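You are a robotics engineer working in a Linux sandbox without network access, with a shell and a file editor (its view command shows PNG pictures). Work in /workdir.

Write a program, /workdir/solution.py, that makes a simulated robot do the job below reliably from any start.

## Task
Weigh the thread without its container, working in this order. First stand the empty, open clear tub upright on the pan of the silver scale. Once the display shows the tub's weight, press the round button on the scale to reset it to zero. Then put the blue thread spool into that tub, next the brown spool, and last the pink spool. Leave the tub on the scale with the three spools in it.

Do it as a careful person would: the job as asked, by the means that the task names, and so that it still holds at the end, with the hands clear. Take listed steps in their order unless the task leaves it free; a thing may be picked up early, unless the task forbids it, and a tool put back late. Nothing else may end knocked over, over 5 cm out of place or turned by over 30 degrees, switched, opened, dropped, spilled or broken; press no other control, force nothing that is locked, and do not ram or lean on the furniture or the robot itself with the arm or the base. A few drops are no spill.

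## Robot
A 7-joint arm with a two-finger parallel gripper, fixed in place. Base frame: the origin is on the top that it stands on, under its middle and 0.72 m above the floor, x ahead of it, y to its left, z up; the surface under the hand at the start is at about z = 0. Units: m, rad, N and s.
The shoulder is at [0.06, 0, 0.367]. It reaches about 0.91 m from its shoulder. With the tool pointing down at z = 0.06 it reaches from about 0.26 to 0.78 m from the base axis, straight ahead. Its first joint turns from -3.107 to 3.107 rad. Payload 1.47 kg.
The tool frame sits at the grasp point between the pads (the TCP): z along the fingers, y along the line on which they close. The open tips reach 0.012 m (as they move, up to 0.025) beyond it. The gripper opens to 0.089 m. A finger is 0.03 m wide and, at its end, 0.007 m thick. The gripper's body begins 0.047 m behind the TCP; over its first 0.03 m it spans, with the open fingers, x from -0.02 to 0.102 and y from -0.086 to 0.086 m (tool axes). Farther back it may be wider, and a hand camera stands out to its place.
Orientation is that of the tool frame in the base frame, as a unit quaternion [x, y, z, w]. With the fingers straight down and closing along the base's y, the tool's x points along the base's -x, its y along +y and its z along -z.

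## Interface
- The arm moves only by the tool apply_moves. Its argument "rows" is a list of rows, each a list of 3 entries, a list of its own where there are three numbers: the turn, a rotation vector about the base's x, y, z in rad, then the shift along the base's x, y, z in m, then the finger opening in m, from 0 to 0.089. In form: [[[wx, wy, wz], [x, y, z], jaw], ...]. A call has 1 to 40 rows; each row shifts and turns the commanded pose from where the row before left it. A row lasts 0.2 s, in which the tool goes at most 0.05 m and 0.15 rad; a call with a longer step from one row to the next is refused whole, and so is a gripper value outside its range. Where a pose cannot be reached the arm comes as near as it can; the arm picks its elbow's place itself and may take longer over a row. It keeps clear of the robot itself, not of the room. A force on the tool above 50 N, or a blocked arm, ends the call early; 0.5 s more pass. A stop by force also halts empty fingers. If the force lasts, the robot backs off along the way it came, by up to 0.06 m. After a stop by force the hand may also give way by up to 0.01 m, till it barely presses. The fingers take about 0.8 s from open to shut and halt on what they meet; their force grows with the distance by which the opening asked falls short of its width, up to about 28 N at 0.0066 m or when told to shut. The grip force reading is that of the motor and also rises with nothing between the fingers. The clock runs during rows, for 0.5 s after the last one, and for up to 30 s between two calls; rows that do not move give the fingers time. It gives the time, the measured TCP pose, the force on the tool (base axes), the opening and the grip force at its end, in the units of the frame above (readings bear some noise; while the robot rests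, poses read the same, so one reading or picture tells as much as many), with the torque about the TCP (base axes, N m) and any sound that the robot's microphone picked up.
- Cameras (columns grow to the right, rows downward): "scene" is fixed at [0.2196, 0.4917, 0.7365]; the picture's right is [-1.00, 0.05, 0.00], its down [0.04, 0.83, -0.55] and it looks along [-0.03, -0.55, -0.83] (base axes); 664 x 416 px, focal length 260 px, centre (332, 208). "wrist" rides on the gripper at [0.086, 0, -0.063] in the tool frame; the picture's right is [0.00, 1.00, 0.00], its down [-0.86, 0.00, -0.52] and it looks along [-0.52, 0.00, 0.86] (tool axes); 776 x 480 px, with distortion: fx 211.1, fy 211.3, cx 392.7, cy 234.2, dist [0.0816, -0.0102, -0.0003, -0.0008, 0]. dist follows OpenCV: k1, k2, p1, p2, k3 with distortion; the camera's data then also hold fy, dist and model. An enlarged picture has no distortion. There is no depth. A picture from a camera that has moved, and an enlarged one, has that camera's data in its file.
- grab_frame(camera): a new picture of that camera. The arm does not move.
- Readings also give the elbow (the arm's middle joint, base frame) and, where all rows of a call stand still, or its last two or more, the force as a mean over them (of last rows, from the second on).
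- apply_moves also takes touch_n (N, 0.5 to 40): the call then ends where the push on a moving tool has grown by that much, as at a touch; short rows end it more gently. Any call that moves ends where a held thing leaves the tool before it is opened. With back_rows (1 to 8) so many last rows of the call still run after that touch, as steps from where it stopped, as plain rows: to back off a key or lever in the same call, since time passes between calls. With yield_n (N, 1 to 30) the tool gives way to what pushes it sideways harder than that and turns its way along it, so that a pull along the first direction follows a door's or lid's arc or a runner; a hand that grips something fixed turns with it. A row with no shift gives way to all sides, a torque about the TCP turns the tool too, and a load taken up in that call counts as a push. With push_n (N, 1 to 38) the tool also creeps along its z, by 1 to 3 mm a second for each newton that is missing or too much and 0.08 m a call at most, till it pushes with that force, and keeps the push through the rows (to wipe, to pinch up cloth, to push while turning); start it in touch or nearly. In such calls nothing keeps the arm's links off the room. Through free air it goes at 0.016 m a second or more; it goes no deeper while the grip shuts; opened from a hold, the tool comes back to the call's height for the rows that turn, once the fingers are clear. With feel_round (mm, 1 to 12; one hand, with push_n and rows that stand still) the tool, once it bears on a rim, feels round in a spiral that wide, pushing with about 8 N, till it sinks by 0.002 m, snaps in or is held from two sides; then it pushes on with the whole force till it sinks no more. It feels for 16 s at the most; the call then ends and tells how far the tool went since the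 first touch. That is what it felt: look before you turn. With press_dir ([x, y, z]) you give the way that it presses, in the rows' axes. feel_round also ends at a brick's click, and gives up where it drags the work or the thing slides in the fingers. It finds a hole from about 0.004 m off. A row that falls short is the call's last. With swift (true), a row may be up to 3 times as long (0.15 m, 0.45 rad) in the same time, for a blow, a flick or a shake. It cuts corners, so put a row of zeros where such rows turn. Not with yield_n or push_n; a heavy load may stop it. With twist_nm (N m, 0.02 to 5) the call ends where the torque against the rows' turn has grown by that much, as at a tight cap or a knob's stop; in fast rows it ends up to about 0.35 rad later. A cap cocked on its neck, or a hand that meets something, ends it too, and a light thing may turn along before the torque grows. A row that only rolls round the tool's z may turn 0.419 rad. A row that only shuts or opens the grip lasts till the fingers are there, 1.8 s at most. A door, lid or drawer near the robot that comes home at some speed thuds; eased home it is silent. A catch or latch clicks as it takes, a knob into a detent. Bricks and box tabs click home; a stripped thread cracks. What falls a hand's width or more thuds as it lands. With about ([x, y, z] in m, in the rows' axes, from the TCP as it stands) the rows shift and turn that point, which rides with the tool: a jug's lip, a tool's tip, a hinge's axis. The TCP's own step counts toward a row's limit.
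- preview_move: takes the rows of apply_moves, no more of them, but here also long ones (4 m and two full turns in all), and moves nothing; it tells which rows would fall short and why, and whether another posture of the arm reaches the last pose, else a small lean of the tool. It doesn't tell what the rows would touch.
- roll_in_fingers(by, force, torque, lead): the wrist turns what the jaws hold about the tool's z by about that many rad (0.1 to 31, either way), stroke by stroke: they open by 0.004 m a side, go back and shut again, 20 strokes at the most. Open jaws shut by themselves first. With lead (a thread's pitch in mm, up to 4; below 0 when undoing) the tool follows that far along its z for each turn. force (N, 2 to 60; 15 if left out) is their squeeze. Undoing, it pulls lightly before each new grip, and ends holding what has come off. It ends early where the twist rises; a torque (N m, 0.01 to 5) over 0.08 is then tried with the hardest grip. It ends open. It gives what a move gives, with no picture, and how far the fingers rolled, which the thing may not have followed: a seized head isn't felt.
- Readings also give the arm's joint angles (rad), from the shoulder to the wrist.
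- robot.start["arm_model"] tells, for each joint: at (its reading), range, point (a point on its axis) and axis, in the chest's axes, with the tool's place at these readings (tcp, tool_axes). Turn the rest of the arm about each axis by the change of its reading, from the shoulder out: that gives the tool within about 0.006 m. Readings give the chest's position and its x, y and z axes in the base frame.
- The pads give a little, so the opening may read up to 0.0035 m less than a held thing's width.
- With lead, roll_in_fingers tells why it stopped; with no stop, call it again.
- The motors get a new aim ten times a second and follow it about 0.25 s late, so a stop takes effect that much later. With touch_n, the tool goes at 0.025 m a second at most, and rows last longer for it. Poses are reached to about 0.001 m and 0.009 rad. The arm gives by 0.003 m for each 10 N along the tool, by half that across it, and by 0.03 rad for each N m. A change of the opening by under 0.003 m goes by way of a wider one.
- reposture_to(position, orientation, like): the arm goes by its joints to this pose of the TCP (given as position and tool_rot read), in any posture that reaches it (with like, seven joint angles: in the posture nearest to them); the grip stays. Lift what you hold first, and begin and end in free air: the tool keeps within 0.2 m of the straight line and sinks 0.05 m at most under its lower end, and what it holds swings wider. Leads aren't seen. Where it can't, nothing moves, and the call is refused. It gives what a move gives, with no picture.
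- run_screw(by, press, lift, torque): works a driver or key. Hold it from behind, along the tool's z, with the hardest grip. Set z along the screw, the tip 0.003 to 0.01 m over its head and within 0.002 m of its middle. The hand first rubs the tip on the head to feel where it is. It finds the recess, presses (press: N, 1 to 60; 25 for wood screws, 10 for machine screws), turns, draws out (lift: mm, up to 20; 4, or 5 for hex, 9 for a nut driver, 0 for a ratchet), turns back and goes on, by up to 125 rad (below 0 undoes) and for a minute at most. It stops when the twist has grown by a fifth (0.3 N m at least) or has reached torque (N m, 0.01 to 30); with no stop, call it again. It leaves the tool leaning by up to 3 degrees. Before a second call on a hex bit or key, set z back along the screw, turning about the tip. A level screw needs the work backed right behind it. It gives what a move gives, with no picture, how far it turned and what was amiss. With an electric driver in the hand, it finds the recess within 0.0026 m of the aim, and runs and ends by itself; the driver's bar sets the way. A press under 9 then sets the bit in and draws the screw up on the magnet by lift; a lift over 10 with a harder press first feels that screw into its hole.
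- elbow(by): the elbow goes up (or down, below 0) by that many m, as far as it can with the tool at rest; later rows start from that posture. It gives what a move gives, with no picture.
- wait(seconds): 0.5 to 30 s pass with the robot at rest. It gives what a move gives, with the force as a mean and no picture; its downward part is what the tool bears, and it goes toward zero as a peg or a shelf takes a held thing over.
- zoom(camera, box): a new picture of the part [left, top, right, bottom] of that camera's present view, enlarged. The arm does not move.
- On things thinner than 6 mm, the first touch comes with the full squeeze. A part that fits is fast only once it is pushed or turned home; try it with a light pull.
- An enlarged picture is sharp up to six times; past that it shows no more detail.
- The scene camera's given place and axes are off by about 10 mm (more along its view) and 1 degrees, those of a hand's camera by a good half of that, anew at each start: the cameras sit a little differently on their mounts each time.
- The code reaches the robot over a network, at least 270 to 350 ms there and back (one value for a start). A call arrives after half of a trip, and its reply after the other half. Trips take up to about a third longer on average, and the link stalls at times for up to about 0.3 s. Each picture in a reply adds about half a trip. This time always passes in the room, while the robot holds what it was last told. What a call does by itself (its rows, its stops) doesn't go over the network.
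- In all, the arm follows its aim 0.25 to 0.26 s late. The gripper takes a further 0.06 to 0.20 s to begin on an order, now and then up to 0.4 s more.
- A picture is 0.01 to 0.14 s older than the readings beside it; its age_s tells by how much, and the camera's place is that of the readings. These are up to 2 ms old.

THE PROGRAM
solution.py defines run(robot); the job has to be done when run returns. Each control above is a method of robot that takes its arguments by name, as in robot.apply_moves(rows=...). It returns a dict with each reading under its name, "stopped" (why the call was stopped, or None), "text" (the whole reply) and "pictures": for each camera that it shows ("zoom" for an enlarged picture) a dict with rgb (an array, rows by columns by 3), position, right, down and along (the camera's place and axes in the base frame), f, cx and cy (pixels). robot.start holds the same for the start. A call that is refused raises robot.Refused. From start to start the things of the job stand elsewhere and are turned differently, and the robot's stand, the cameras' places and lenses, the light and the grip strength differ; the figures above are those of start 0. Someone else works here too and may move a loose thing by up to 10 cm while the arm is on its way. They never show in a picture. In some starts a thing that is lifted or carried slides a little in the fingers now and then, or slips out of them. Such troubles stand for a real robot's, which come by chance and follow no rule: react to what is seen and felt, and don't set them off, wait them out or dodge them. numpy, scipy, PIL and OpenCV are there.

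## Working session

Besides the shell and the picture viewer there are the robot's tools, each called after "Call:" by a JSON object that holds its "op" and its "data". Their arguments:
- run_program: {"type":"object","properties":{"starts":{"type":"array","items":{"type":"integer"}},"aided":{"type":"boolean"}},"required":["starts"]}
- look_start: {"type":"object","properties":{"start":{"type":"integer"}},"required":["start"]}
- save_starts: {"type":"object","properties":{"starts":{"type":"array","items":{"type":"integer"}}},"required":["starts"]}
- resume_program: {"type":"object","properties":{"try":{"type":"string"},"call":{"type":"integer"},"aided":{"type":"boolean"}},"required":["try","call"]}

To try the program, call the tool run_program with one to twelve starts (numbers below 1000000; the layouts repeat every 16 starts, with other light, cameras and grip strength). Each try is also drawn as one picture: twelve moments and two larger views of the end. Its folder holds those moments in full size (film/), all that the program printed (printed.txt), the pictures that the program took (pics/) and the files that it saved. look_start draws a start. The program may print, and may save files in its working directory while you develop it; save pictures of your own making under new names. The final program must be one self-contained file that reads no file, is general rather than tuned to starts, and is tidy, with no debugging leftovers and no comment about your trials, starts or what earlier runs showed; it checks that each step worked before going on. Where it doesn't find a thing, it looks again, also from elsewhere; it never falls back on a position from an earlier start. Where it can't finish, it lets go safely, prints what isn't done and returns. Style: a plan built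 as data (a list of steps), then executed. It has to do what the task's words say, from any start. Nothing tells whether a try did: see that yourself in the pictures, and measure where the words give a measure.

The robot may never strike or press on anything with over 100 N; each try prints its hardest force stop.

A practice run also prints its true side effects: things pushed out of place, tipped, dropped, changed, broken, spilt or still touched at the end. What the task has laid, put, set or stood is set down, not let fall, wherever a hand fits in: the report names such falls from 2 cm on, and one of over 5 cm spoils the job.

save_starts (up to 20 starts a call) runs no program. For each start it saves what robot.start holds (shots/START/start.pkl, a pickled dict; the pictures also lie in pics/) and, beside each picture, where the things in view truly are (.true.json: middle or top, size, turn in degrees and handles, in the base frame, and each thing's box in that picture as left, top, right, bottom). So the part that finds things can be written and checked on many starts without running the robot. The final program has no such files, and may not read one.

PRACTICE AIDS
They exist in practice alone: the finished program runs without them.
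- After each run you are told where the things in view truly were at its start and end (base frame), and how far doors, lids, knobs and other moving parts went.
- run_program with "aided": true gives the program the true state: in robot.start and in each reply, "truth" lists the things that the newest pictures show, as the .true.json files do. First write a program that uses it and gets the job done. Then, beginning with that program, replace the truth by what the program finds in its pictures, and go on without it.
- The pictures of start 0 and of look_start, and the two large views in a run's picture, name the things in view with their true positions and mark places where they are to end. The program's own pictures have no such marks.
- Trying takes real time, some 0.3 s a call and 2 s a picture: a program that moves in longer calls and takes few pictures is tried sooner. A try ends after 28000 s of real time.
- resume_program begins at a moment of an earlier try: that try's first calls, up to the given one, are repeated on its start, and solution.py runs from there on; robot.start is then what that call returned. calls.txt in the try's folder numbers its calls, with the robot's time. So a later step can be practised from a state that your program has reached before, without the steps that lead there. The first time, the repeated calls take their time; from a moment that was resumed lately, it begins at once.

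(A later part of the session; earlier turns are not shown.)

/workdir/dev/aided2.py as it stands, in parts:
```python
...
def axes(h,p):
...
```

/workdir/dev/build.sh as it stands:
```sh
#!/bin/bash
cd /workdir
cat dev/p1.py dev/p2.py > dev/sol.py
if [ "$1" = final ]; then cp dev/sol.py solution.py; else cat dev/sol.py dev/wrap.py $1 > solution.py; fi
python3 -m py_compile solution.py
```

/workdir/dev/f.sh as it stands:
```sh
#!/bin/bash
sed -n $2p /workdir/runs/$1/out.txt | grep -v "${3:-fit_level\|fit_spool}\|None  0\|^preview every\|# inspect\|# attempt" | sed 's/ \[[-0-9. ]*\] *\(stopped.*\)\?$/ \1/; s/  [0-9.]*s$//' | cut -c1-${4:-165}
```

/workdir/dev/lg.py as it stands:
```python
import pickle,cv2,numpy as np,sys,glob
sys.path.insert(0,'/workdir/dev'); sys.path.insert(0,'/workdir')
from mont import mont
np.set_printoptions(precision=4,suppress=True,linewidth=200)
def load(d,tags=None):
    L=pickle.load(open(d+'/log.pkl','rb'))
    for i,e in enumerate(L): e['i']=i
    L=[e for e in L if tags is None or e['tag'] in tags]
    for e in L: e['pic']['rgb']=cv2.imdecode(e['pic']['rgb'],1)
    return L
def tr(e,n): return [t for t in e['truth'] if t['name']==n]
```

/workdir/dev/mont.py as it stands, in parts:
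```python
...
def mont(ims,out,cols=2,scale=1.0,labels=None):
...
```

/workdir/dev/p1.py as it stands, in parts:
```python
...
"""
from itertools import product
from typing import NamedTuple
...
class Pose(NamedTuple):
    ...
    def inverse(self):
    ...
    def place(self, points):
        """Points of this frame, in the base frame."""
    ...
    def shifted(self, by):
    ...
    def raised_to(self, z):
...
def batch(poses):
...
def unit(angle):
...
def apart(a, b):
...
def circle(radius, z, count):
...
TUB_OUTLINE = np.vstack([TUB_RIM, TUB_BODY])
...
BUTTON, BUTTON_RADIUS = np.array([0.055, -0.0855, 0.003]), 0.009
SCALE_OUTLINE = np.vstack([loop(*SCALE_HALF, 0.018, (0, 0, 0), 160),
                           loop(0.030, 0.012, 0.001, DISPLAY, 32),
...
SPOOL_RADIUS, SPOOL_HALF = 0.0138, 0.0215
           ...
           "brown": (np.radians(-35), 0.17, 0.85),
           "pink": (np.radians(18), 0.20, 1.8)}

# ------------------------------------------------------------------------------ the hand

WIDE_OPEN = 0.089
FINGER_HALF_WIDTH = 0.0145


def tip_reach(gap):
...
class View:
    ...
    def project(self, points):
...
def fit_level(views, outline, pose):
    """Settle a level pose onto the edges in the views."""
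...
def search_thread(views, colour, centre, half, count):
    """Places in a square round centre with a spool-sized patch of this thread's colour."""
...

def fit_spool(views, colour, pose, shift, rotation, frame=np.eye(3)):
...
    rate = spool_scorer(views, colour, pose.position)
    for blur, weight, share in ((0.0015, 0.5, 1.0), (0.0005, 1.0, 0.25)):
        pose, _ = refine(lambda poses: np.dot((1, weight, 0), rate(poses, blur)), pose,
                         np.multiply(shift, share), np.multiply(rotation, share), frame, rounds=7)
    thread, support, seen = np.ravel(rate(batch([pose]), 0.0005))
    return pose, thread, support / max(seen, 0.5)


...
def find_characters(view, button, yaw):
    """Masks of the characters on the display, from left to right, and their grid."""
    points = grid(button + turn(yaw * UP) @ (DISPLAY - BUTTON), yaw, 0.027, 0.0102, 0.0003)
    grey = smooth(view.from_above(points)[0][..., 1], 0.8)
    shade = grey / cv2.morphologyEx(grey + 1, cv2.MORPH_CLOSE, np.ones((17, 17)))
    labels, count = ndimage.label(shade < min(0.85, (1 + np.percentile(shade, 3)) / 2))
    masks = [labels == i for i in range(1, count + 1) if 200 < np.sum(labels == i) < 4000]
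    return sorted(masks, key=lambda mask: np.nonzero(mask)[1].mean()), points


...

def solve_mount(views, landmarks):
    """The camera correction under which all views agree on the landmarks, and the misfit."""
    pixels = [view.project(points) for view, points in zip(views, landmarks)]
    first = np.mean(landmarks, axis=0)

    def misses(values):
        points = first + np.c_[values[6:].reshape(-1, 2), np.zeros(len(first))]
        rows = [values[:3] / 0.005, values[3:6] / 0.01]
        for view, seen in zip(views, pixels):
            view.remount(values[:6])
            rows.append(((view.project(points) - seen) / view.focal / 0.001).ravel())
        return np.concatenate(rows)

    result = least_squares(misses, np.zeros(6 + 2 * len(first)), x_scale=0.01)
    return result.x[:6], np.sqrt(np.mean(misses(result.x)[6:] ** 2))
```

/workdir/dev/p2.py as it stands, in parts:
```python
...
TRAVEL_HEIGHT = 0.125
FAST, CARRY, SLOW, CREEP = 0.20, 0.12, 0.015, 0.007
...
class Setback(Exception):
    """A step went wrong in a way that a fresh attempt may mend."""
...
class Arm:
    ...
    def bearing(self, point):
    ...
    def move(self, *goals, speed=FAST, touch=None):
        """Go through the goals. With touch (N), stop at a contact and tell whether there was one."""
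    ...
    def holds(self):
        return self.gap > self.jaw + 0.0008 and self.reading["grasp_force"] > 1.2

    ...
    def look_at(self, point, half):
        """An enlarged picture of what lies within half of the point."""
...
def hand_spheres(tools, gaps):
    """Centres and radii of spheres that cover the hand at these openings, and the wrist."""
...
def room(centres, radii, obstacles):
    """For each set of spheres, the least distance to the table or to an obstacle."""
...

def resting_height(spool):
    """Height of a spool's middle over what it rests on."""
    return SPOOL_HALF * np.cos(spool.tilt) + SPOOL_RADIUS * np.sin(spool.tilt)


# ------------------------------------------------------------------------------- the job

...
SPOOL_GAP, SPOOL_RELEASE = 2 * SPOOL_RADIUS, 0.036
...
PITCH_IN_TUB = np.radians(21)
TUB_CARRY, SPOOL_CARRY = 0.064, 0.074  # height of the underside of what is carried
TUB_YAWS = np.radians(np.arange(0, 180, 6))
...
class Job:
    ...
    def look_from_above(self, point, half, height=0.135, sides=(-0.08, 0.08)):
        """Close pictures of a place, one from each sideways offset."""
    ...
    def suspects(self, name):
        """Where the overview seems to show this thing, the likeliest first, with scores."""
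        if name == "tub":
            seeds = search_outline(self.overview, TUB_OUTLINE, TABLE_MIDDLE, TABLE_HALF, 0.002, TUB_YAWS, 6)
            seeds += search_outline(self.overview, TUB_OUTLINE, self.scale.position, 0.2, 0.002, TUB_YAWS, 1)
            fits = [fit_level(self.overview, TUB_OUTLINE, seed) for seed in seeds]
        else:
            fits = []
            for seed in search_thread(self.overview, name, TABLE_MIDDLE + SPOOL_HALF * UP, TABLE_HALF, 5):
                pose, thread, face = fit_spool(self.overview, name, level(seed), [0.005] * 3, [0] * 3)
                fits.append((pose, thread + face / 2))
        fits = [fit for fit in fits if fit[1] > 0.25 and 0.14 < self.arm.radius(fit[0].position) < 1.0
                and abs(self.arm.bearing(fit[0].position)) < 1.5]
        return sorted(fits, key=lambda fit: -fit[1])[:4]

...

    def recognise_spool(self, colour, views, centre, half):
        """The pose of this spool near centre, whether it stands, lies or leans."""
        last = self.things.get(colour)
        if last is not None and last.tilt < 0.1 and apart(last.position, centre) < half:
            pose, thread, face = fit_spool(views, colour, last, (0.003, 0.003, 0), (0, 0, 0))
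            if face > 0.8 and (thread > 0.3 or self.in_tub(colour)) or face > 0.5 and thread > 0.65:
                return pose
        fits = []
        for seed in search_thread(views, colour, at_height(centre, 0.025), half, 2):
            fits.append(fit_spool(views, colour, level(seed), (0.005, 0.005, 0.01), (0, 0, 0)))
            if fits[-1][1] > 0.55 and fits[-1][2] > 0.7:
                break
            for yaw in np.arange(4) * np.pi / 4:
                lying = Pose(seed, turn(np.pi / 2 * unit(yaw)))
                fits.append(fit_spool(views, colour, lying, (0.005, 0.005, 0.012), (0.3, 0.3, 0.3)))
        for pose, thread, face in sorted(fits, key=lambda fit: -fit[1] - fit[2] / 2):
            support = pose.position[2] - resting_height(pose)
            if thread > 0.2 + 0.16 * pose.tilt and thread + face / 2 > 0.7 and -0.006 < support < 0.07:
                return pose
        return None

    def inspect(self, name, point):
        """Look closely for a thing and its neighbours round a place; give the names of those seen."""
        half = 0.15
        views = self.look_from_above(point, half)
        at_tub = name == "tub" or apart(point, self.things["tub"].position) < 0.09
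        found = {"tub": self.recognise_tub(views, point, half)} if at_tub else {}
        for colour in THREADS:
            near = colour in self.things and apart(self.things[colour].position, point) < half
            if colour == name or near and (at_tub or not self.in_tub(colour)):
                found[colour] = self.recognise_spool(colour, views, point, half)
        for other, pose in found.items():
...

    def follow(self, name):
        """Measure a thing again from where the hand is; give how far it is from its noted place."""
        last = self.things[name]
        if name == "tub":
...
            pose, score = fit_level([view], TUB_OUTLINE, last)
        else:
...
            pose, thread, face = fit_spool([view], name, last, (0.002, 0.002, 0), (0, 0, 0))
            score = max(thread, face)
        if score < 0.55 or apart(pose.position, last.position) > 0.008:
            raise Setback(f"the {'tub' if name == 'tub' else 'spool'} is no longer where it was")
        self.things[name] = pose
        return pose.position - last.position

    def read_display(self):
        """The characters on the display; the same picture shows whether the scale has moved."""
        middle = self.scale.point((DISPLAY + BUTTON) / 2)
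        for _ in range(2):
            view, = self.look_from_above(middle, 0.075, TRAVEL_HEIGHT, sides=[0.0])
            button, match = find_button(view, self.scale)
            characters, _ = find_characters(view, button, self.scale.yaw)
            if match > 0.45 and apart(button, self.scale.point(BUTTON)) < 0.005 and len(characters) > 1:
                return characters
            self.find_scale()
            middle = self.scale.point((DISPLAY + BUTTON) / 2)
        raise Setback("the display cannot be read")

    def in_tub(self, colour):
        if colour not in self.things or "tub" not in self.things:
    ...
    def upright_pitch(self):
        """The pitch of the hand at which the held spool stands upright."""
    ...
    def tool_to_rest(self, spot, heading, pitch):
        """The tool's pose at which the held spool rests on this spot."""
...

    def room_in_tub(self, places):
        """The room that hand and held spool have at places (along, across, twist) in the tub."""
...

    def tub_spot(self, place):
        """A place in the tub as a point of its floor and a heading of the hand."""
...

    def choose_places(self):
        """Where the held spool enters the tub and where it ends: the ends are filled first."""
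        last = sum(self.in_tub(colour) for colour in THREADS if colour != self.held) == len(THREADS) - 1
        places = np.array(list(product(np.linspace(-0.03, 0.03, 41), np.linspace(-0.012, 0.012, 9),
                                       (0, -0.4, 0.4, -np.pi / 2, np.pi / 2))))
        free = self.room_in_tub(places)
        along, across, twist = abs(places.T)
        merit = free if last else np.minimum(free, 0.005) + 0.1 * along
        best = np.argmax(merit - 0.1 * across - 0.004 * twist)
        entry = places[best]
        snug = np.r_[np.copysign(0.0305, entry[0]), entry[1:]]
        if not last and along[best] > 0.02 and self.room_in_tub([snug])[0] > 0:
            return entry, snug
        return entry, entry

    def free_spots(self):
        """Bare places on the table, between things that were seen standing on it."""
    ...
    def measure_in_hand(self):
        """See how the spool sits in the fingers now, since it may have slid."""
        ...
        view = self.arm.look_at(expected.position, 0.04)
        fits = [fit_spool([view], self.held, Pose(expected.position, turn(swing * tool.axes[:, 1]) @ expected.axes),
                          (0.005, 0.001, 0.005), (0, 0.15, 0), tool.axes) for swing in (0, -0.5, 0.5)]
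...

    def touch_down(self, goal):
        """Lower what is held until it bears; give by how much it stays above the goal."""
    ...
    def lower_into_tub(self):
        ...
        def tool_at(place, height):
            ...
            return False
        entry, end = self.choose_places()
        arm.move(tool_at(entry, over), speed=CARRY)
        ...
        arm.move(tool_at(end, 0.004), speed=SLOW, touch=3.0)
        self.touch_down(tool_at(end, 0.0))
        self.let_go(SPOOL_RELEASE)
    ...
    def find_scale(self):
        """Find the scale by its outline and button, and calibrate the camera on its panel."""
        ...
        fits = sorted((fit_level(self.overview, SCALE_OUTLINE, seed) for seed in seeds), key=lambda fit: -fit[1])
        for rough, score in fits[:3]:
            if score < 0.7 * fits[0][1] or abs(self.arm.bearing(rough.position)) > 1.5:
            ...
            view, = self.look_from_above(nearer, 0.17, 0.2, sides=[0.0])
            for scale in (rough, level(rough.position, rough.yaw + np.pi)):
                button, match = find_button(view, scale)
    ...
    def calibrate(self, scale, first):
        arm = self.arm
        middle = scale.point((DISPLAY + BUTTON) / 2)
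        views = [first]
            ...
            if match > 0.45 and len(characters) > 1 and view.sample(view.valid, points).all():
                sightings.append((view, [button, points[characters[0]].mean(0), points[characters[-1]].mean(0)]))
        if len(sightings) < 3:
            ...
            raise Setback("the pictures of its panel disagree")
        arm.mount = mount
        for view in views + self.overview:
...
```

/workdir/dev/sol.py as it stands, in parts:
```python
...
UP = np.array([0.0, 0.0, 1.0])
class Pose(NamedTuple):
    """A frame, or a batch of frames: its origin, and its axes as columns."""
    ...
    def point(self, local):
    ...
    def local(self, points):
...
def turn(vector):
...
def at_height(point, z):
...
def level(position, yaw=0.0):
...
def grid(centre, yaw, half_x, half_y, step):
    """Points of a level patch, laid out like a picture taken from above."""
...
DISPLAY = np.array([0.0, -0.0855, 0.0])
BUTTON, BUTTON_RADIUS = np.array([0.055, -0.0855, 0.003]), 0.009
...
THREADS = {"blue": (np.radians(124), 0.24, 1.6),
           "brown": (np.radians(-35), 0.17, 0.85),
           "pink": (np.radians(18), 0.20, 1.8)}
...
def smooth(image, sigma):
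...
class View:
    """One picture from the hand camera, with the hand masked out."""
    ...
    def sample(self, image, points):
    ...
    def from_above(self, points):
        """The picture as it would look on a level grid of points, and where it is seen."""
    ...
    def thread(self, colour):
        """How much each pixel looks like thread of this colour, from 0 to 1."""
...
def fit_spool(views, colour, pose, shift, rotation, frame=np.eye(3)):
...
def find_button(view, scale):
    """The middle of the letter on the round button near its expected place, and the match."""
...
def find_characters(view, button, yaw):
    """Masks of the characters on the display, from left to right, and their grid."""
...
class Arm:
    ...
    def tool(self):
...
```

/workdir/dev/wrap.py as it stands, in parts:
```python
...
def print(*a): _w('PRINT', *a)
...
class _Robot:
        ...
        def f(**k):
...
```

```bash
cd /workdir && dev/f.sh 006_start22 160,192 'fit_level' 150; cat > dev/t7.py <<'E'
from lg import *
import sol; from sol import *
from multiprocessing import Pool
def mk(e): return View(e['pic'],Pose(*e['pose']),e['gap'],e['mount'])
def job(d):
    L=load(d); out=[]
    for e in L:
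        if 'measure_in_hand' not in e['tag'] or e['pose'][0][2]<0.11: continue
        v=mk(e); tool=Pose(*e['pose'])
        t=min(tr(e,'thread spool'),key=lambda t:np.linalg.norm(t['centre']-tool.position)); c=np.array(t['centre'])
        exp=level(tool.point([0,0,0.022]))
        if tool.tilt>0.3: exp=level(c)
        col=max(THREADS,key=lambda k:v.sample(v.thread(k),grid(c,0,.012,.012,.002)).mean())
        F=[fit_spool([v],col,Pose(exp.position,turn(sw*tool.axes[:,1])@exp.axes),(0.005,0.001,0.005),(0,0.15,0),tool.axes) for sw in (0,-.5,.5)]
        F0=fit_spool([v],col,exp,(0.001,0.001,0.000),(0,0,0),tool.axes)
        s=lambda f:f'{((f[0].position-c)@tool.axes*1000).round()} t{np.degrees(f[0].tilt):.0f} {f[1]:.2f} {f[2]:.2f}'
        out.append(f'{d[5:]} {e["i"]} {col} t{t["tilt"]} {(tool.local(c)*1000).round()} | {s(F0)} | '+' | '.join(s(f) for f in F))
    return out
if __name__=='__main__':
    for o in Pool(2).map(job,sys.argv[1:]): print('\n'.join(o))
E
OMP_NUM_THREADS=1 python3 dev/t7.py runs/006_start{16,17,18,19,20,21,22} runs/005_start7
```

```text
apply 168.8 15  [0.643, 0.1819, 0.1346] [17. 12. -0.] 0.0361 0.1 
apply 171.6 6  [0.5769, 0.3246, 0.1357] [32. 12.  0.] 0.0361 0.0 
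 # fit_spool ((V29, V30), brown, <[0.6322 0.2645 0.0215] y0 t0>) -> (<[0.6325 0.2646 0.0215] y0 t0>, 0.473, 1.270)
 # recognise_spool (brown, (V29, V30), [0.6322 0.2645 0.0215]) -> <[0.6325 0.2646 0.0215] y0 t0> ERR [-0.5 -0.4 -0.5] tilt 0 0.2s
 # spool_grasp (brown) -> (<[0.6325 0.2646 0.0438] y25 t0>, 0.052)
apply 175.3 8  [0.6317, 0.2672, 0.0746] [25. -0. -0.] 0.052 0.1 
 # fit_spool ((V31), brown, <[0.6325 0.2646 0.0215] y0 t0>) -> (<[0.6324 0.2644 0.0215] y0 t0>, 0.678, 1.140)
 # follow (brown) -> [-0.0001 -0.0002  0.    ] ERR [-0.6 -0.6 -0.5] tilt 0 0.1s
apply 177.4 3  [0.632, 0.2647, 0.0757] [25. -0. -0.] 0.052 0.1 
apply 180.9 13 2.5 [0.6324, 0.2642, 0.0429] [24. -0. -0.] 0.052 0.0 
 # fit_spool ((V32), brown, <[0.6324 0.2644 0.0215] y0 t0>) -> (<[0.633  0.2649 0.0215] y0 t0>, 0.697, 1.027)
 # follow (brown) -> [0.0006 0.0005 0.    ] ERR [ 0.  -0.1 -0.5] tilt 0 0.1s
apply 183.9 2  [0.6323, 0.265, 0.0433] [24.  0.  0.] 0.0276 21.9 
apply 186.1 6  [0.6333, 0.2651, 0.1172] [24.  0.  0.] 0.0276 22.3 
apply 189.8 14  [0.3749, 0.1933, 0.1182] [42. -0. -0.] 0.0276 21.6 
 # follow (tub) -> [-0.0007 -0.0001  0.    ] ERR [-0.7  0.2  0. ] tilt 0 0.1s
 # fit_spool ((V34), brown, <[0.3757 0.1933 0.0964] y17 t0>) -> (<[0.3776 0.1948 0.1015] y17 t10>, 0.704, 1.050)
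 # fit_spool ((V34), brown, <[0.3757 0.1933 0.0964] y14 t29>) -> (<[0.3745 0.1921 0.0967] y17 t4>, 0.756, 1.039)
 # fit_spool ((V34), brown, <[0.3757 0.1933 0.0964] y14 t29>) -> (<[0.3765 0.1956 0.1035] y13 t34>, 0.395, 1.470)
 # measure_in_hand () -> None <[0.0006 0.0005 0.0218] y24 t0>ERR [-0.3  0.3  0.4] tilt 0 0.2s
 # choose_places () -> ([0.027 0.    0.   ], [0.0305 0.     0.    ])
apply 193.5 6  [0.3521, 0.2641, 0.1162] [42.  0. -0.] 0.0276 22.4 
apply 197.2 14 2.0 [0.351, 0.2636, 0.069] [42. -0.  0.] 0.0276 22.5 
 # fit_spool ((V35), brown, <[0.3518 0.2637 0.0472] y17 t0>) -> (<[0.3505 0.2633 0.0472] y17 t1>, 0.690, 1.074)
 # fit_spool ((V35), brown, <[0.3518 0.2637 0.0472] y15 t29>) -> (<[0.3488 0.2618 0.0456] y17 t2>, 0.725, 1.035)
 # fit_spool ((V35), brown, <[0.3518 0.2637 0.0472] y15 t29>) -> (<[0.3359 0.2488 0.0165] y3 t56>, 0.516, 1.464)
 # measure_in_hand () -> None <[-0.0211  0.0009  0.0525] y39 t56>ERR [-15.1 -15.2 -30.5] tilt 0 0.2s
apply 202.6 19 3.0 [0.3824, 0.2925, 0.0925] [ 42. -21.  -0.] 0.0276 22.0 
apply 204.8 13 2.0 [0.3821, 0.2925, 0.0865] [ 42. -21.  -0.] 0.0276 22.1 stopped in row 6: the force on the tool changed by 
006_start16 28 blue t0 [ 1. -1. 22.] | [-0. -0.  0.] t0 0.78 0.97 | [-2. -0.  1.] t2 0.81 1.14 | [-2. -0.  1.] t2 0.81 1.16 | [-15.  -0.  20.] t36 0.62 0.84
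006_start16 59 brown t180 [ 2.  0. 23.] | [ 1. -2. -1.] t0 0.74 0.87 | [-2. -2.  1.] t1 0.78 1.02 | [-17.  -1.  19.] t36 0.58 0.96 | [-16.  -0.  18.] t34 0.57 0.98
006_start16 60 brown t180 [ 2.  0. 23.] | [ 1. -2. -1.] t0 0.73 1.00 | [-16.  -1.  17.] t35 0.59 0.97 | [-16.  -1.  17.] t35 0.59 0.98 | [-16.  -1.  17.] t35 0.59 0.97
006_start17 25 blue t0 [-2.  0. 23.] | [ 3.  1. -1.] t0 0.74 1.00 | [-0.  1.  1.] t2 0.78 1.10 | [-0.  1.  1.] t2 0.78 1.10 | [-0.  1.  1.] t2 0.78 1.10
006_start17 34 brown t0 [-2.  0. 22.] | [ 1.  0. -0.] t0 0.71 0.94 | [-1.  1.  1.] t3 0.76 1.04 | [-1.  1.  1.] t3 0.76 1.04 | [-1.  1.  1.] t3 0.76 1.04
006_start17 43 pink t1 [-2. -0. 23.] | [ 1.  1. -1.] t0 0.77 0.92 | [-1.  1.  1.] t2 0.79 1.02 | [-1.  1.  1.] t2 0.79 1.02 | [-1.  1.  1.] t2 0.79 1.02
006_start17 52 pink t0 [-1.  0. 20.] | [-1.  1.  2.] t0 0.79 0.88 | [-1.  1.  1.] t2 0.80 1.01 | [-1.  1.  1.] t2 0.80 1.01 | [-1.  1.  1.] t2 0.80 1.01
006_start18 30 blue t1 [-4. -0. 23.] | [ 4.  0. -1.] t0 0.74 0.92 | [-0.  0.  2.] t1 0.79 1.09 | [-0.  0.  2.] t1 0.79 1.09 | [-0.  0.  2.] t1 0.79 1.09
006_start18 39 brown t0 [-1.  0. 22.] | [ 2. -1. -0.] t0 0.72 0.96 | [ 1. -1.  0.] t2 0.75 1.09 | [ 1. -1.  0.] t2 0.75 1.09 | [ 1. -1.  0.] t2 0.75 1.09
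006_start18 48 pink t0 [-1. -0. 22.] | [ 3. -0. -0.] t0 0.77 0.93 | [-0.  0.  2.] t1 0.80 1.04 | [-0.  0.  2.] t1 0.79 1.04 | [-0.  0.  2.] t1 0.79 1.04
006_start18 57 pink t0 [-1.  0. 22.] | [ 3. -1.  0.] t0 0.76 0.96 | [-0. -0.  2.] t2 0.79 1.02 | [-0. -0.  2.] t2 0.79 1.02 | [-0. -0.  2.] t2 0.79 1.02
006_start18 66 pink t0 [-2. -0. 22.] | [ 4. -0. -0.] t0 0.76 0.91 | [0. 0. 2.] t2 0.79 1.01 | [ 1. -0.  2.] t2 0.79 1.01 | [0. 0. 2.] t2 0.79 1.01
006_start18 75 pink t0 [-0.  0. 22.] | [ 1. -0.  0.] t0 0.78 0.95 | [-0. -0.  1.] t2 0.80 1.04 | [-0. -0.  1.] t2 0.80 1.04 | [-0. -0.  1.] t2 0.80 1.04
006_start18 84 pink t0 [-2. -0. 21.] | [2. 0. 1.] t0 0.77 0.98 | [0. 0. 1.] t2 0.78 1.03 | [0. 0. 1.] t2 0.78 1.04 | [1. 0. 1.] t1 0.78 1.05
006_start18 93 pink t0 [ 0.  0. 20.] | [-1. -0.  2.] t0 0.78 0.90 | [-0. -0.  1.] t2 0.79 1.00 | [-0. -0.  1.] t2 0.79 1.02 | [-0. -0.  1.] t2 0.79 1.02
006_start19 25 blue t0 [-1.  0. 23.] | [ 1.  0. -1.] t0 0.74 1.01 | [-1.  0.  1.] t2 0.78 1.13 | [-1.  0.  1.] t2 0.78 1.13 | [-1.  0.  1.] t2 0.78 1.13
006_start19 34 brown t0 [ 1. -0. 22.] | [-0.  1. -0.] t0 0.72 1.04 | [-1.  1.  0.] t2 0.75 1.13 | [-1.  1.  0.] t2 0.75 1.13 | [-1.  1.  0.] t2 0.75 1.13
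006_start19 43 pink t0 [-1. -0. 23.] | [ 1.  1. -1.] t0 0.75 0.96 | [-1.  1.  0.] t2 0.78 1.08 | [-1.  1.  0.] t2 0.78 1.08 | [-1.  1.  0.] t2 0.78 1.08
006_start19 52 pink t1 [ 0.  0. 23.] | [ 1.  0. -1.] t0 0.75 0.97 | [-1.  0.  0.] t2 0.78 1.08 | [-1.  0.  0.] t2 0.78 1.08 | [-1.  0.  0.] t2 0.78 1.08
006_start20 30 blue t0 [-2. -0. 23.] | [ 2.  1. -1.] t0 0.77 0.99 | [-0.  1.  1.] t1 0.80 1.14 | [-0.  1.  1.] t1 0.80 1.14 | [-0.  1.  1.] t1 0.80 1.14
006_start20 39 brown t0 [-2. -0. 22.] | [ 2.  0. -0.] t0 0.75 1.04 | [0. 0. 1.] t1 0.78 1.16 | [0. 0. 1.] t1 0.78 1.16 | [0. 0. 1.] t1 0.78 1.16
006_start20 48 pink t0 [ 0.  0. 39.] | [ 11.   2. -17.] t0 0.60 0.72 | [ 1.  0. -0.] t2 0.77 1.21 | [ 1.  0. -0.] t2 0.77 1.21 | [ 1.  0. -0.] t2 0.77 1.21
006_start21 28 blue t0 [-1. -1. 20.] | [-1. -0.  2.] t0 0.78 1.09 | [-1. -0.  2.] t1 0.80 1.18 | [-1. -0.  2.] t1 0.80 1.19 | [-1. -0.  2.] t1 0.80 1.18
006_start21 37 brown t1 [ 1.  0. 20.] | [-1. -1.  2.] t0 0.77 1.11 | [-1. -1.  2.] t1 0.78 1.20 | [-1. -1.  1.] t1 0.78 1.19 | [-1. -1.  2.] t1 0.78 1.20
006_start21 46 pink t0 [-0.  0. 25.] | [ 4. -1. -3.] t0 0.72 0.92 | [-1. -1.  1.] t1 0.77 1.17 | [-1. -1.  1.] t1 0.77 1.17 | [-1. -1.  1.] t1 0.77 1.17
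006_start22 25 blue t0 [-0.  0. 23.] | [ 1. -0. -1.] t0 0.75 1.00 | [-2. -0.  0.] t2 0.79 1.15 | [-1. -0.  0.] t2 0.79 1.15 | [-1. -0.  0.] t2 0.79 1.13
006_start22 34 brown t0 [ 1.  1. 22.] | [-0. -1. -0.] t0 0.74 0.99 | [-1. -1. -0.] t2 0.77 1.08 | [-1. -1. -0.] t2 0.77 1.10 | [-1. -1.  0.] t2 0.77 1.08
006_start22 48 pink t0 [ 0.  0. 22.] | [ 0. -0. -0.] t0 0.78 1.02 | [-1. -0.  1.] t1 0.79 1.08 | [-1. -0.  1.] t1 0.79 1.08 | [-1. -0.  1.] t1 0.79 1.08
006_start22 57 pink t0 [-2. -0. 23.] | [ 1. -0. -1.] t0 0.75 0.96 | [-1. -0.  0.] t1 0.78 1.06 | [-1. -0.  1.] t1 0.78 1.06 | [-1. -0.  1.] t1 0.78 1.06
006_start22 66 pink t1 [ 0.  1. 24.] | [ 2. -0. -2.] t0 0.74 0.92 | [-2. -0.  1.] t1 0.79 1.05 | [-2. -0.  1.] t1 0.79 1.05 | [-2. -0.  1.] t1 0.79 1.05
006_start22 75 pink t1 [-1.  0. 23.] | [ 1. -0. -1.] t0 0.76 0.95 | [-1. -0.  0.] t1 0.79 1.06 | [-1. -0.  0.] t1 0.79 1.06 | [-1. -0.  0.] t1 0.79 1.06
006_start22 84 pink t0 [ 1.  0. 21.] | [-1.  0.  1.] t0 0.78 1.02 | [-2.  0.  1.] t1 0.79 1.07 | [-2.  0.  1.] t1 0.79 1.07 | [-2.  0.  1.] t1 0.79 1.07
006_start22 93 pink t0 [-0.  1. 21.] | [-2. -0.  1.] t0 0.80 0.96 | [-1. -0.  1.] t1 0.81 1.04 | [-2. -0.  1.] t1 0.81 1.04 | [-2. -0.  1.] t1 0.81 1.04
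006_start22 102 pink t0 [-1.  0. 25.] | [ 2. -0. -3.] t0 0.74 0.92 | [-2. -0.  1.] t1 0.78 1.06 | [-2. -0.  1.] t1 0.78 1.06 | [-2. -0.  1.] t1 0.78 1.06
005_start7 29 blue t0 [-6.  1. 21.] | [0. 1. 1.] t0 0.69 1.09 | [1. 1. 0.] t1 0.71 1.19 | [1. 1. 0.] t1 0.71 1.19 | [1. 1. 0.] t1 0.71 1.19
005_start7 37 brown t0 [-15.  -0.  15.] | [ 2.  1. -0.] t0 0.00 0.79 | [-3.  1. -4.] t19 0.00 0.83 | [-2.  1. -3.] t15 0.00 0.85 | [-1.  1.  0.] t6 0.00 0.83
```

```bash
cd /workdir && cat > dev/t8.py <<'E'
from lg import *
import sol; from sol import *
def mk(e): return View(e['pic'],Pose(*e['pose']),e['gap'],e['mount'])
ims=[];lab=[]
for d in sys.argv[1:]:
    L=load(d); o=[]
    for e in L:
        if not ('calibrate' in e['tag'] or 'read_display' in e['tag']): continue
        v=mk(e); b=tr(e,'scale tare button'); p=tr(e,'scale pan')
        if not b or not p: continue
        yaw=np.radians(p[0]['yaw']); sc=level(at_height(np.array(b[0]['centre'])-turn(yaw*UP)@BUTTON,.018),yaw)
        bt,m=find_button(v,sc)
        points = grid(bt + turn(yaw * UP) @ (DISPLAY - BUTTON), yaw, 0.027, 0.0102, 0.0003)
        grey = smooth(v.from_above(points)[0][..., 1], 0.8)
        shade = grey / cv2.morphologyEx(grey + 1, cv2.MORPH_CLOSE, np.ones((17, 17)))
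        ch,_=find_characters(v,bt,yaw); q=np.percentile(shade,3)
        o.append(f"{'c' if 'calib' in e['tag'] else 'r'}{q:.2f}/{len(ch)}/{m:.2f}")
        if q>0.45: ims.append(np.vstack([np.dstack([grey]*3),np.dstack([np.any(ch,0)*255 if ch else 0*grey]*3)]).astype(np.uint8)); lab.append(f'{q:.2f}')
    print(d,' '.join(o[:9]))
mont(ims,'/tmp/a.png',6,1.2,lab)
E
python3 dev/t8.py runs/006_start* runs/005_start*
```

```text
runs/006_start16 c0.24/2/0.73 c0.30/2/0.86 c0.27/2/0.70 c0.27/2/0.81 r0.26/3/0.80 r0.26/3/0.79 r0.26/2/0.79
runs/006_start17 c0.27/2/0.78 c0.35/2/0.84 c0.31/2/0.75 c0.24/2/0.77 r0.28/3/0.83 r0.28/3/0.83 r0.28/2/0.83 r0.28/3/0.84
runs/006_start18 c0.25/2/0.79 c0.55/2/0.81 c0.29/2/0.78 c0.21/2/0.77 r0.25/3/0.85 r0.26/3/0.84 r0.25/2/0.85 r0.24/3/0.84
runs/006_start19 c0.25/2/0.80 c0.47/2/0.84 c0.30/2/0.78 c0.22/2/0.80 r0.23/3/0.85 r0.24/3/0.85 r0.24/2/0.85 r0.24/3/0.84
runs/006_start20 c0.19/2/0.83 c0.41/2/0.81 c0.30/2/0.79 c0.21/2/0.78 r0.20/3/0.85 r0.21/3/0.85 r0.22/2/0.85 r0.21/3/0.84
runs/006_start21 c0.23/2/0.80 c0.44/2/0.84 c0.28/2/0.78 c0.22/2/0.79 r0.24/3/0.84 r0.24/3/0.84 r0.24/2/0.84 r0.24/3/0.83
runs/006_start22 c0.25/2/0.80 c0.39/2/0.81 c0.32/2/0.80 c0.28/2/0.82 r0.26/3/0.85 r0.25/3/0.85 r0.27/2/0.85
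runs/006_start23 c0.24/2/0.83 c0.22/2/0.85 c0.24/2/0.76 c0.77/2/0.85 c0.25/2/0.83 c0.23/2/0.86 c0.25/2/0.76 c0.78/2/0.85 c0.24/2/0.83
runs/005_start13 c0.22/2/0.81 c0.52/2/0.83 c0.27/2/0.77 c0.20/2/0.78 r0.21/3/0.85 r0.21/3/0.85 r0.21/2/0.85
runs/005_start7 c0.20/2/0.82 c0.24/2/0.85 c0.24/2/0.77 c0.60/2/0.85 r0.23/3/0.83 r0.24/3/0.83 r0.24/2/0.83
```

View /tmp/a.png

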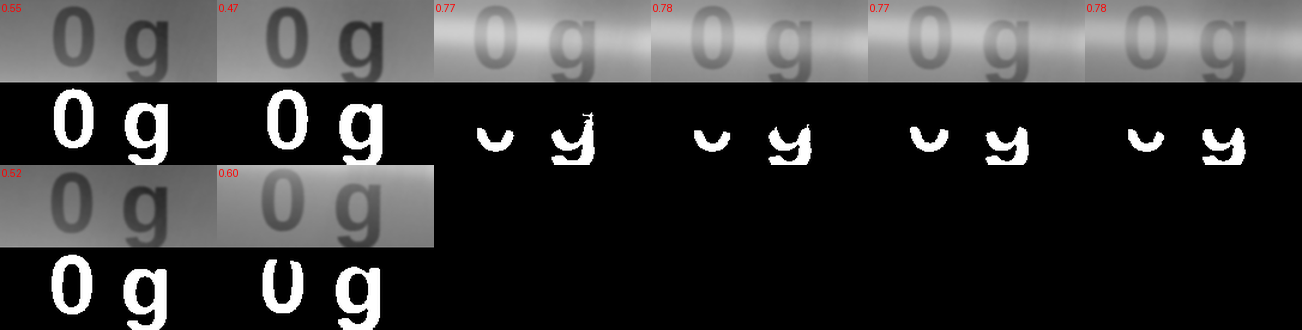

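```bash
cd /workdir && cat > dev/ed.py <<'E'
class Ed:
    def __init__(s,p): s.p=p; s.s=open(p).read()
    def rep(s,a,b,n=1):
        assert s.s.count(a)==n,(a,s.s.count(a)); s.s=s.s.replace(a,b)
    def between(s,a,b,new):
        i=s.s.index(a); j=s.s.index(b,i); s.s=s.s[:i]+new+s.s[j:]
    def save(s): open(s.p,'w').write(s.s)
E
PYTHONPATH=dev python3 - <<'E'
from ed import Ed
e=Ed('dev/p1.py')
e.rep('''"""Masks of the characters on the display, from left to right, and their grid."""''','''"""Masks of the characters on the display from left to right (none in glare), and their grid."""''')
e.rep('''    labels, count = ndimage.label(shade < min(0.85, (1 + np.percentile(shade, 3)) / 2))
''','''    ink = np.percentile(shade, 3)
    labels, count = ndimage.label((shade < (1 + ink) / 2) & (ink < 0.55))
''')
e.between("def solve_mount","    def misses",'''def solve_mount(sightings):
    """The camera correction under which all views agree on the landmarks, and the misfit."""
    views, landmarks, pixels = zip(*sightings)
    first = np.mean(landmarks, axis=0)

''')
e.rep("from itertools import product","from itertools import combinations, product")
e.save()
e=Ed('dev/p2.py')
e.rep('self.reading["grasp_force"] > 1.2','self.reading["grasp_force"] > 2.0')
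e.rep("0.064, 0.074","0.064, 0.080")
e.between("    def recognise_spool","    def inspect",'''    def recognise_spool(self, colour, views, centre, half):
        """The pose of this spool near centre, whether it stands, lies or leans."""
        seeds = search_thread(views, colour, at_height(centre, 0.028), half, 2)
        if colour in self.things and apart(self.things[colour].position, centre) < half:
            seeds.insert(0, self.things[colour].position)
        fits = []
        for seed in seeds:
            fits.append(fit_spool(views, colour, level(seed), (0.004, 0.004, 0.007), (0, 0, 0)))
            if fits[-1].sure:
                return fits[-1].pose
            fits += [fit_spool(views, colour, Pose(seed, turn(np.pi / 2 * unit(yaw))),
                               (0.005, 0.005, 0.01), (0, 0, 0.3)) for yaw in np.arange(4) * np.pi / 4]
            if best_of(fits).sure:
                return best_of(fits).pose
        fits += [fit_spool(views, colour, fit.pose, [0.004] * 3, [0.25] * 3) for fit in fits if fit.thread > 0.3]
        return best_of(fits).pose if fits and best_of(fits).likely else None

''')
e.between("    def follow","    def in_tub",'''    def follow(self, name):
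        """Measure a thing again from where the hand is; give how far it is from its noted place."""
        last = self.things[name]
        if name == "tub":
            view = self.arm.look_at(last.point(0.02 * UP), 0.075)
            pose, score = fit_level([view], TUB_OUTLINE, last)
        else:
            view = self.arm.look_at(last.position, 0.04)
            pose, thread, contour = fit_spool([view], name, last, (0.002, 0.002, 0), (0, 0, 0.03))
            score = max(thread, contour)
        if score < 0.55 or apart(pose.position, last.position) > 0.008:
            raise Setback("something is no longer where it was")
        self.things[name] = pose
        return pose.position - last.position

    def read_display(self):
        """The characters on the display; the same picture shows whether the scale has moved."""
        for side in (0.0, -0.07, 0.07, 0.0):
            view, = self.look_from_above(self.scale.point(PANEL), 0.075, TRAVEL_HEIGHT, [side])
            button, match = find_button(view, self.scale)
            characters, _ = find_characters(view, button, self.scale.yaw)
            if match < 0.45 or apart(button, self.scale.point(BUTTON)) > 0.005:
                self.find_scale()
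            elif len(characters) > 1:
                return characters
        raise Setback("the display cannot be read")

''')
e.between("    def room_in_tub","    def tub_spot",'''    def room_in_tub(self, places, height=0.0):
        """The room that hand and held spool have at places (along, across, twist) in the tub."""
        spots, headings = zip(*[self.tub_spot(place) for place in places])
        spots = np.array(spots) + height * UP
        tools = batch([self.tool_to_rest(*pair, self.upright_pitch()) for pair in zip(spots, headings)])
        obstacles = self.obstacles(self.held)
        spools = [obstacle for obstacle in obstacles if obstacle[0] is spool_distance]
        skin = spots[:, None] + np.vstack([circle(SPOOL_RADIUS, z, 24)[:, :3] for z in (0.005, 0.014, 0.03)])
        return np.min([room(*hand_spheres(tools, (SPOOL_RELEASE, SPOOL_GAP)), obstacles),
                       room(skin, 0.0, obstacles), room(skin, 0.0012, spools)], axis=0)

''')
e.between("    def choose_places","    def free_spots",'''    def choose_places(self):
        """Where the held spool passes the rim, comes down and ends: the tub fills from one end."""
        others = [self.things["tub"].local(self.things[colour].position)[0]
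                  for colour in THREADS if colour != self.held and self.in_tub(colour)]
        places = np.array(list(product(np.linspace(-0.032, 0.032, 33), np.linspace(-0.016, 0.016, 9),
                                       (0, -0.4, 0.4, -np.pi / 2, np.pi / 2))))
        down = places[np.argmax(self.room_in_tub(places) - abs(places) @ [0.001, 0.15, 0.004])]
        around = down + list(product(np.linspace(-0.006, 0.006, 13), (-0.004, 0, 0.004), [0]))
        entry = around[np.argmax(self.room_in_tub(around, 0.028) - abs(around - down) @ [0.1, 0.5, 0])]
        if len(others) == len(THREADS) - 1:
            return entry, down, down
        toward = np.mean(others) if others else self.things["tub"].local(self.arm.shoulder)[0]
        slide = down + np.outer(np.arange(0, 0.06, 0.0005), [np.sign(toward - down[0]), 0, 0])
        return entry, down, slide[np.argmax(self.room_in_tub(slide[1:]) < 0.0008)]

''')
e.between("        fits = [fit_spool([view], self.held","    def touch_down",'''        spread = (0.005, 0.001, 0.005)
        slid = fit_spool([view], self.held, expected, spread, (0, 0, 0), tool.axes)
        swung = best_of(
            fit_spool([view], self.held, Pose(expected.position, turn(swing * tool.axes[:, 1]) @ expected.axes),
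                      spread, (0, 0.15, 0), tool.axes) for swing in (0, -0.5, 0.5))
        if swung.sure and swung.score > slid.score + 0.12:
            self.in_hand = tool.inverse() @ swung.pose
        elif slid.contour > 0.6 and np.linalg.norm(slid.pose.position - expected.position) > 0.003:
            self.in_hand = tool.inverse() @ slid.pose

''')
e.between("        entry, end = self.choose_places()","        self.touch_down(tool_at(end, 0.0))",'''        entry, down, end = self.choose_places()
        arm.move(arm.tool.raised_to(tool_at(entry, over).position[2]), tool_at(entry, over), speed=CARRY)
        if arm.move(tool_at(entry, 0.032), tool_at(down, 0.014), tool_at(down, 0.005), speed=0.02, touch=2.0):
            self.measure_in_hand()
            if arm.tool.position[2] > tool_at(down, 0.008).position[2]:
                raise Setback("the spool met something above the tub's floor")
            arm.move(arm.tool.shifted(0.005 * UP), speed=SLOW)
        arm.move(tool_at(end, 0.004), speed=SLOW, touch=3.0)
''')
e.between("        for rough, score in fits[:3]:","            for scale in (rough",'''        for side, (rough, score) in product((0.0, -0.08), fits[:3]):
            if score < 0.7 * fits[0][1] or abs(self.arm.bearing(rough.position)) > 1.5:
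                continue
            nearer = rough.position - 0.02 * unit(self.arm.bearing(rough.position))
            view, = self.look_from_above(nearer, 0.17, 0.2, [side])
''')
e.rep("middle = scale.point((DISPLAY + BUTTON) / 2)","middle = scale.point(PANEL)")
e.between("                sightings.append(","        arm.mount = mount",'''                marks = np.array([button, points[characters[0]].mean(0), points[characters[-1]].mean(0)])
                sightings.append((view, marks, view.project(marks)))
        for count in range(len(sightings), 2, -1):
            mount, misfit = min(map(solve_mount, combinations(sightings, count)), key=lambda fit: fit[1])
            if misfit < 1.0:
                break
        else:
            raise Setback("too few pictures of its panel agree")
''')
e.rep('''                pose, thread, face = fit_spool(self.overview, name, level(seed), [0.005] * 3, [0] * 3)
                fits.append((pose, thread + face / 2))''','''                fit = fit_spool(self.overview, name, level(seed), [0.005] * 3, [0] * 3)
                fits.append((fit.pose, fit.score))''')
e.save()
e=Ed('dev/p1.py')
e.rep("SCALE_OUTLINE = np","PANEL = (DISPLAY + BUTTON) / 2\nSCALE_OUTLINE = np")
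e.rep("def fit_spool(",'''class SpoolFit(NamedTuple):
    """A spool's pose, and how well its thread and its contour match the pictures there."""

    pose: Pose
    thread: float
    contour: float

    @property
    def score(self):
        sunk = self.pose.position[2] < resting_height(self.pose) - 0.007
        return self.thread + self.contour / 2 - 0.3 * sunk

    @property
    def sure(self):
        return self.contour > 0.72 and self.thread > 0.15 and self.score > 0.65

    @property
    def likely(self):
        return self.contour > 0.45 and self.thread > 0.25 and self.score > 0.75


def best_of(fits):
    return max(fits, key=lambda fit: fit.score)


def fit_spool(''')
e.rep('''"""Settle a spool's pose; also gives how well its thread and its contour match."""''','''"""Settle a spool's pose onto the pictures."""''')
e.rep("return pose, thread, support / max(seen, 0.5)","return SpoolFit(pose, thread, support / max(seen, 0.5))")
e.rep('''           "pink": (np.radians(18), 0.20, 1.8)}
''','''           "pink": (np.radians(18), 0.20, 1.8)}


def resting_height(spool):
    """Height of a spool's middle over what it rests on."""
    return SPOOL_HALF * np.cos(spool.tilt) + SPOOL_RADIUS * np.sin(spool.tilt)

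''')
e.save()
e=Ed('dev/p2.py'); e.between("def resting_height","# ------------------------------------------------------------------------------- the job",""); e.save()
E
dev/build.sh
```

```text
(no output)
```

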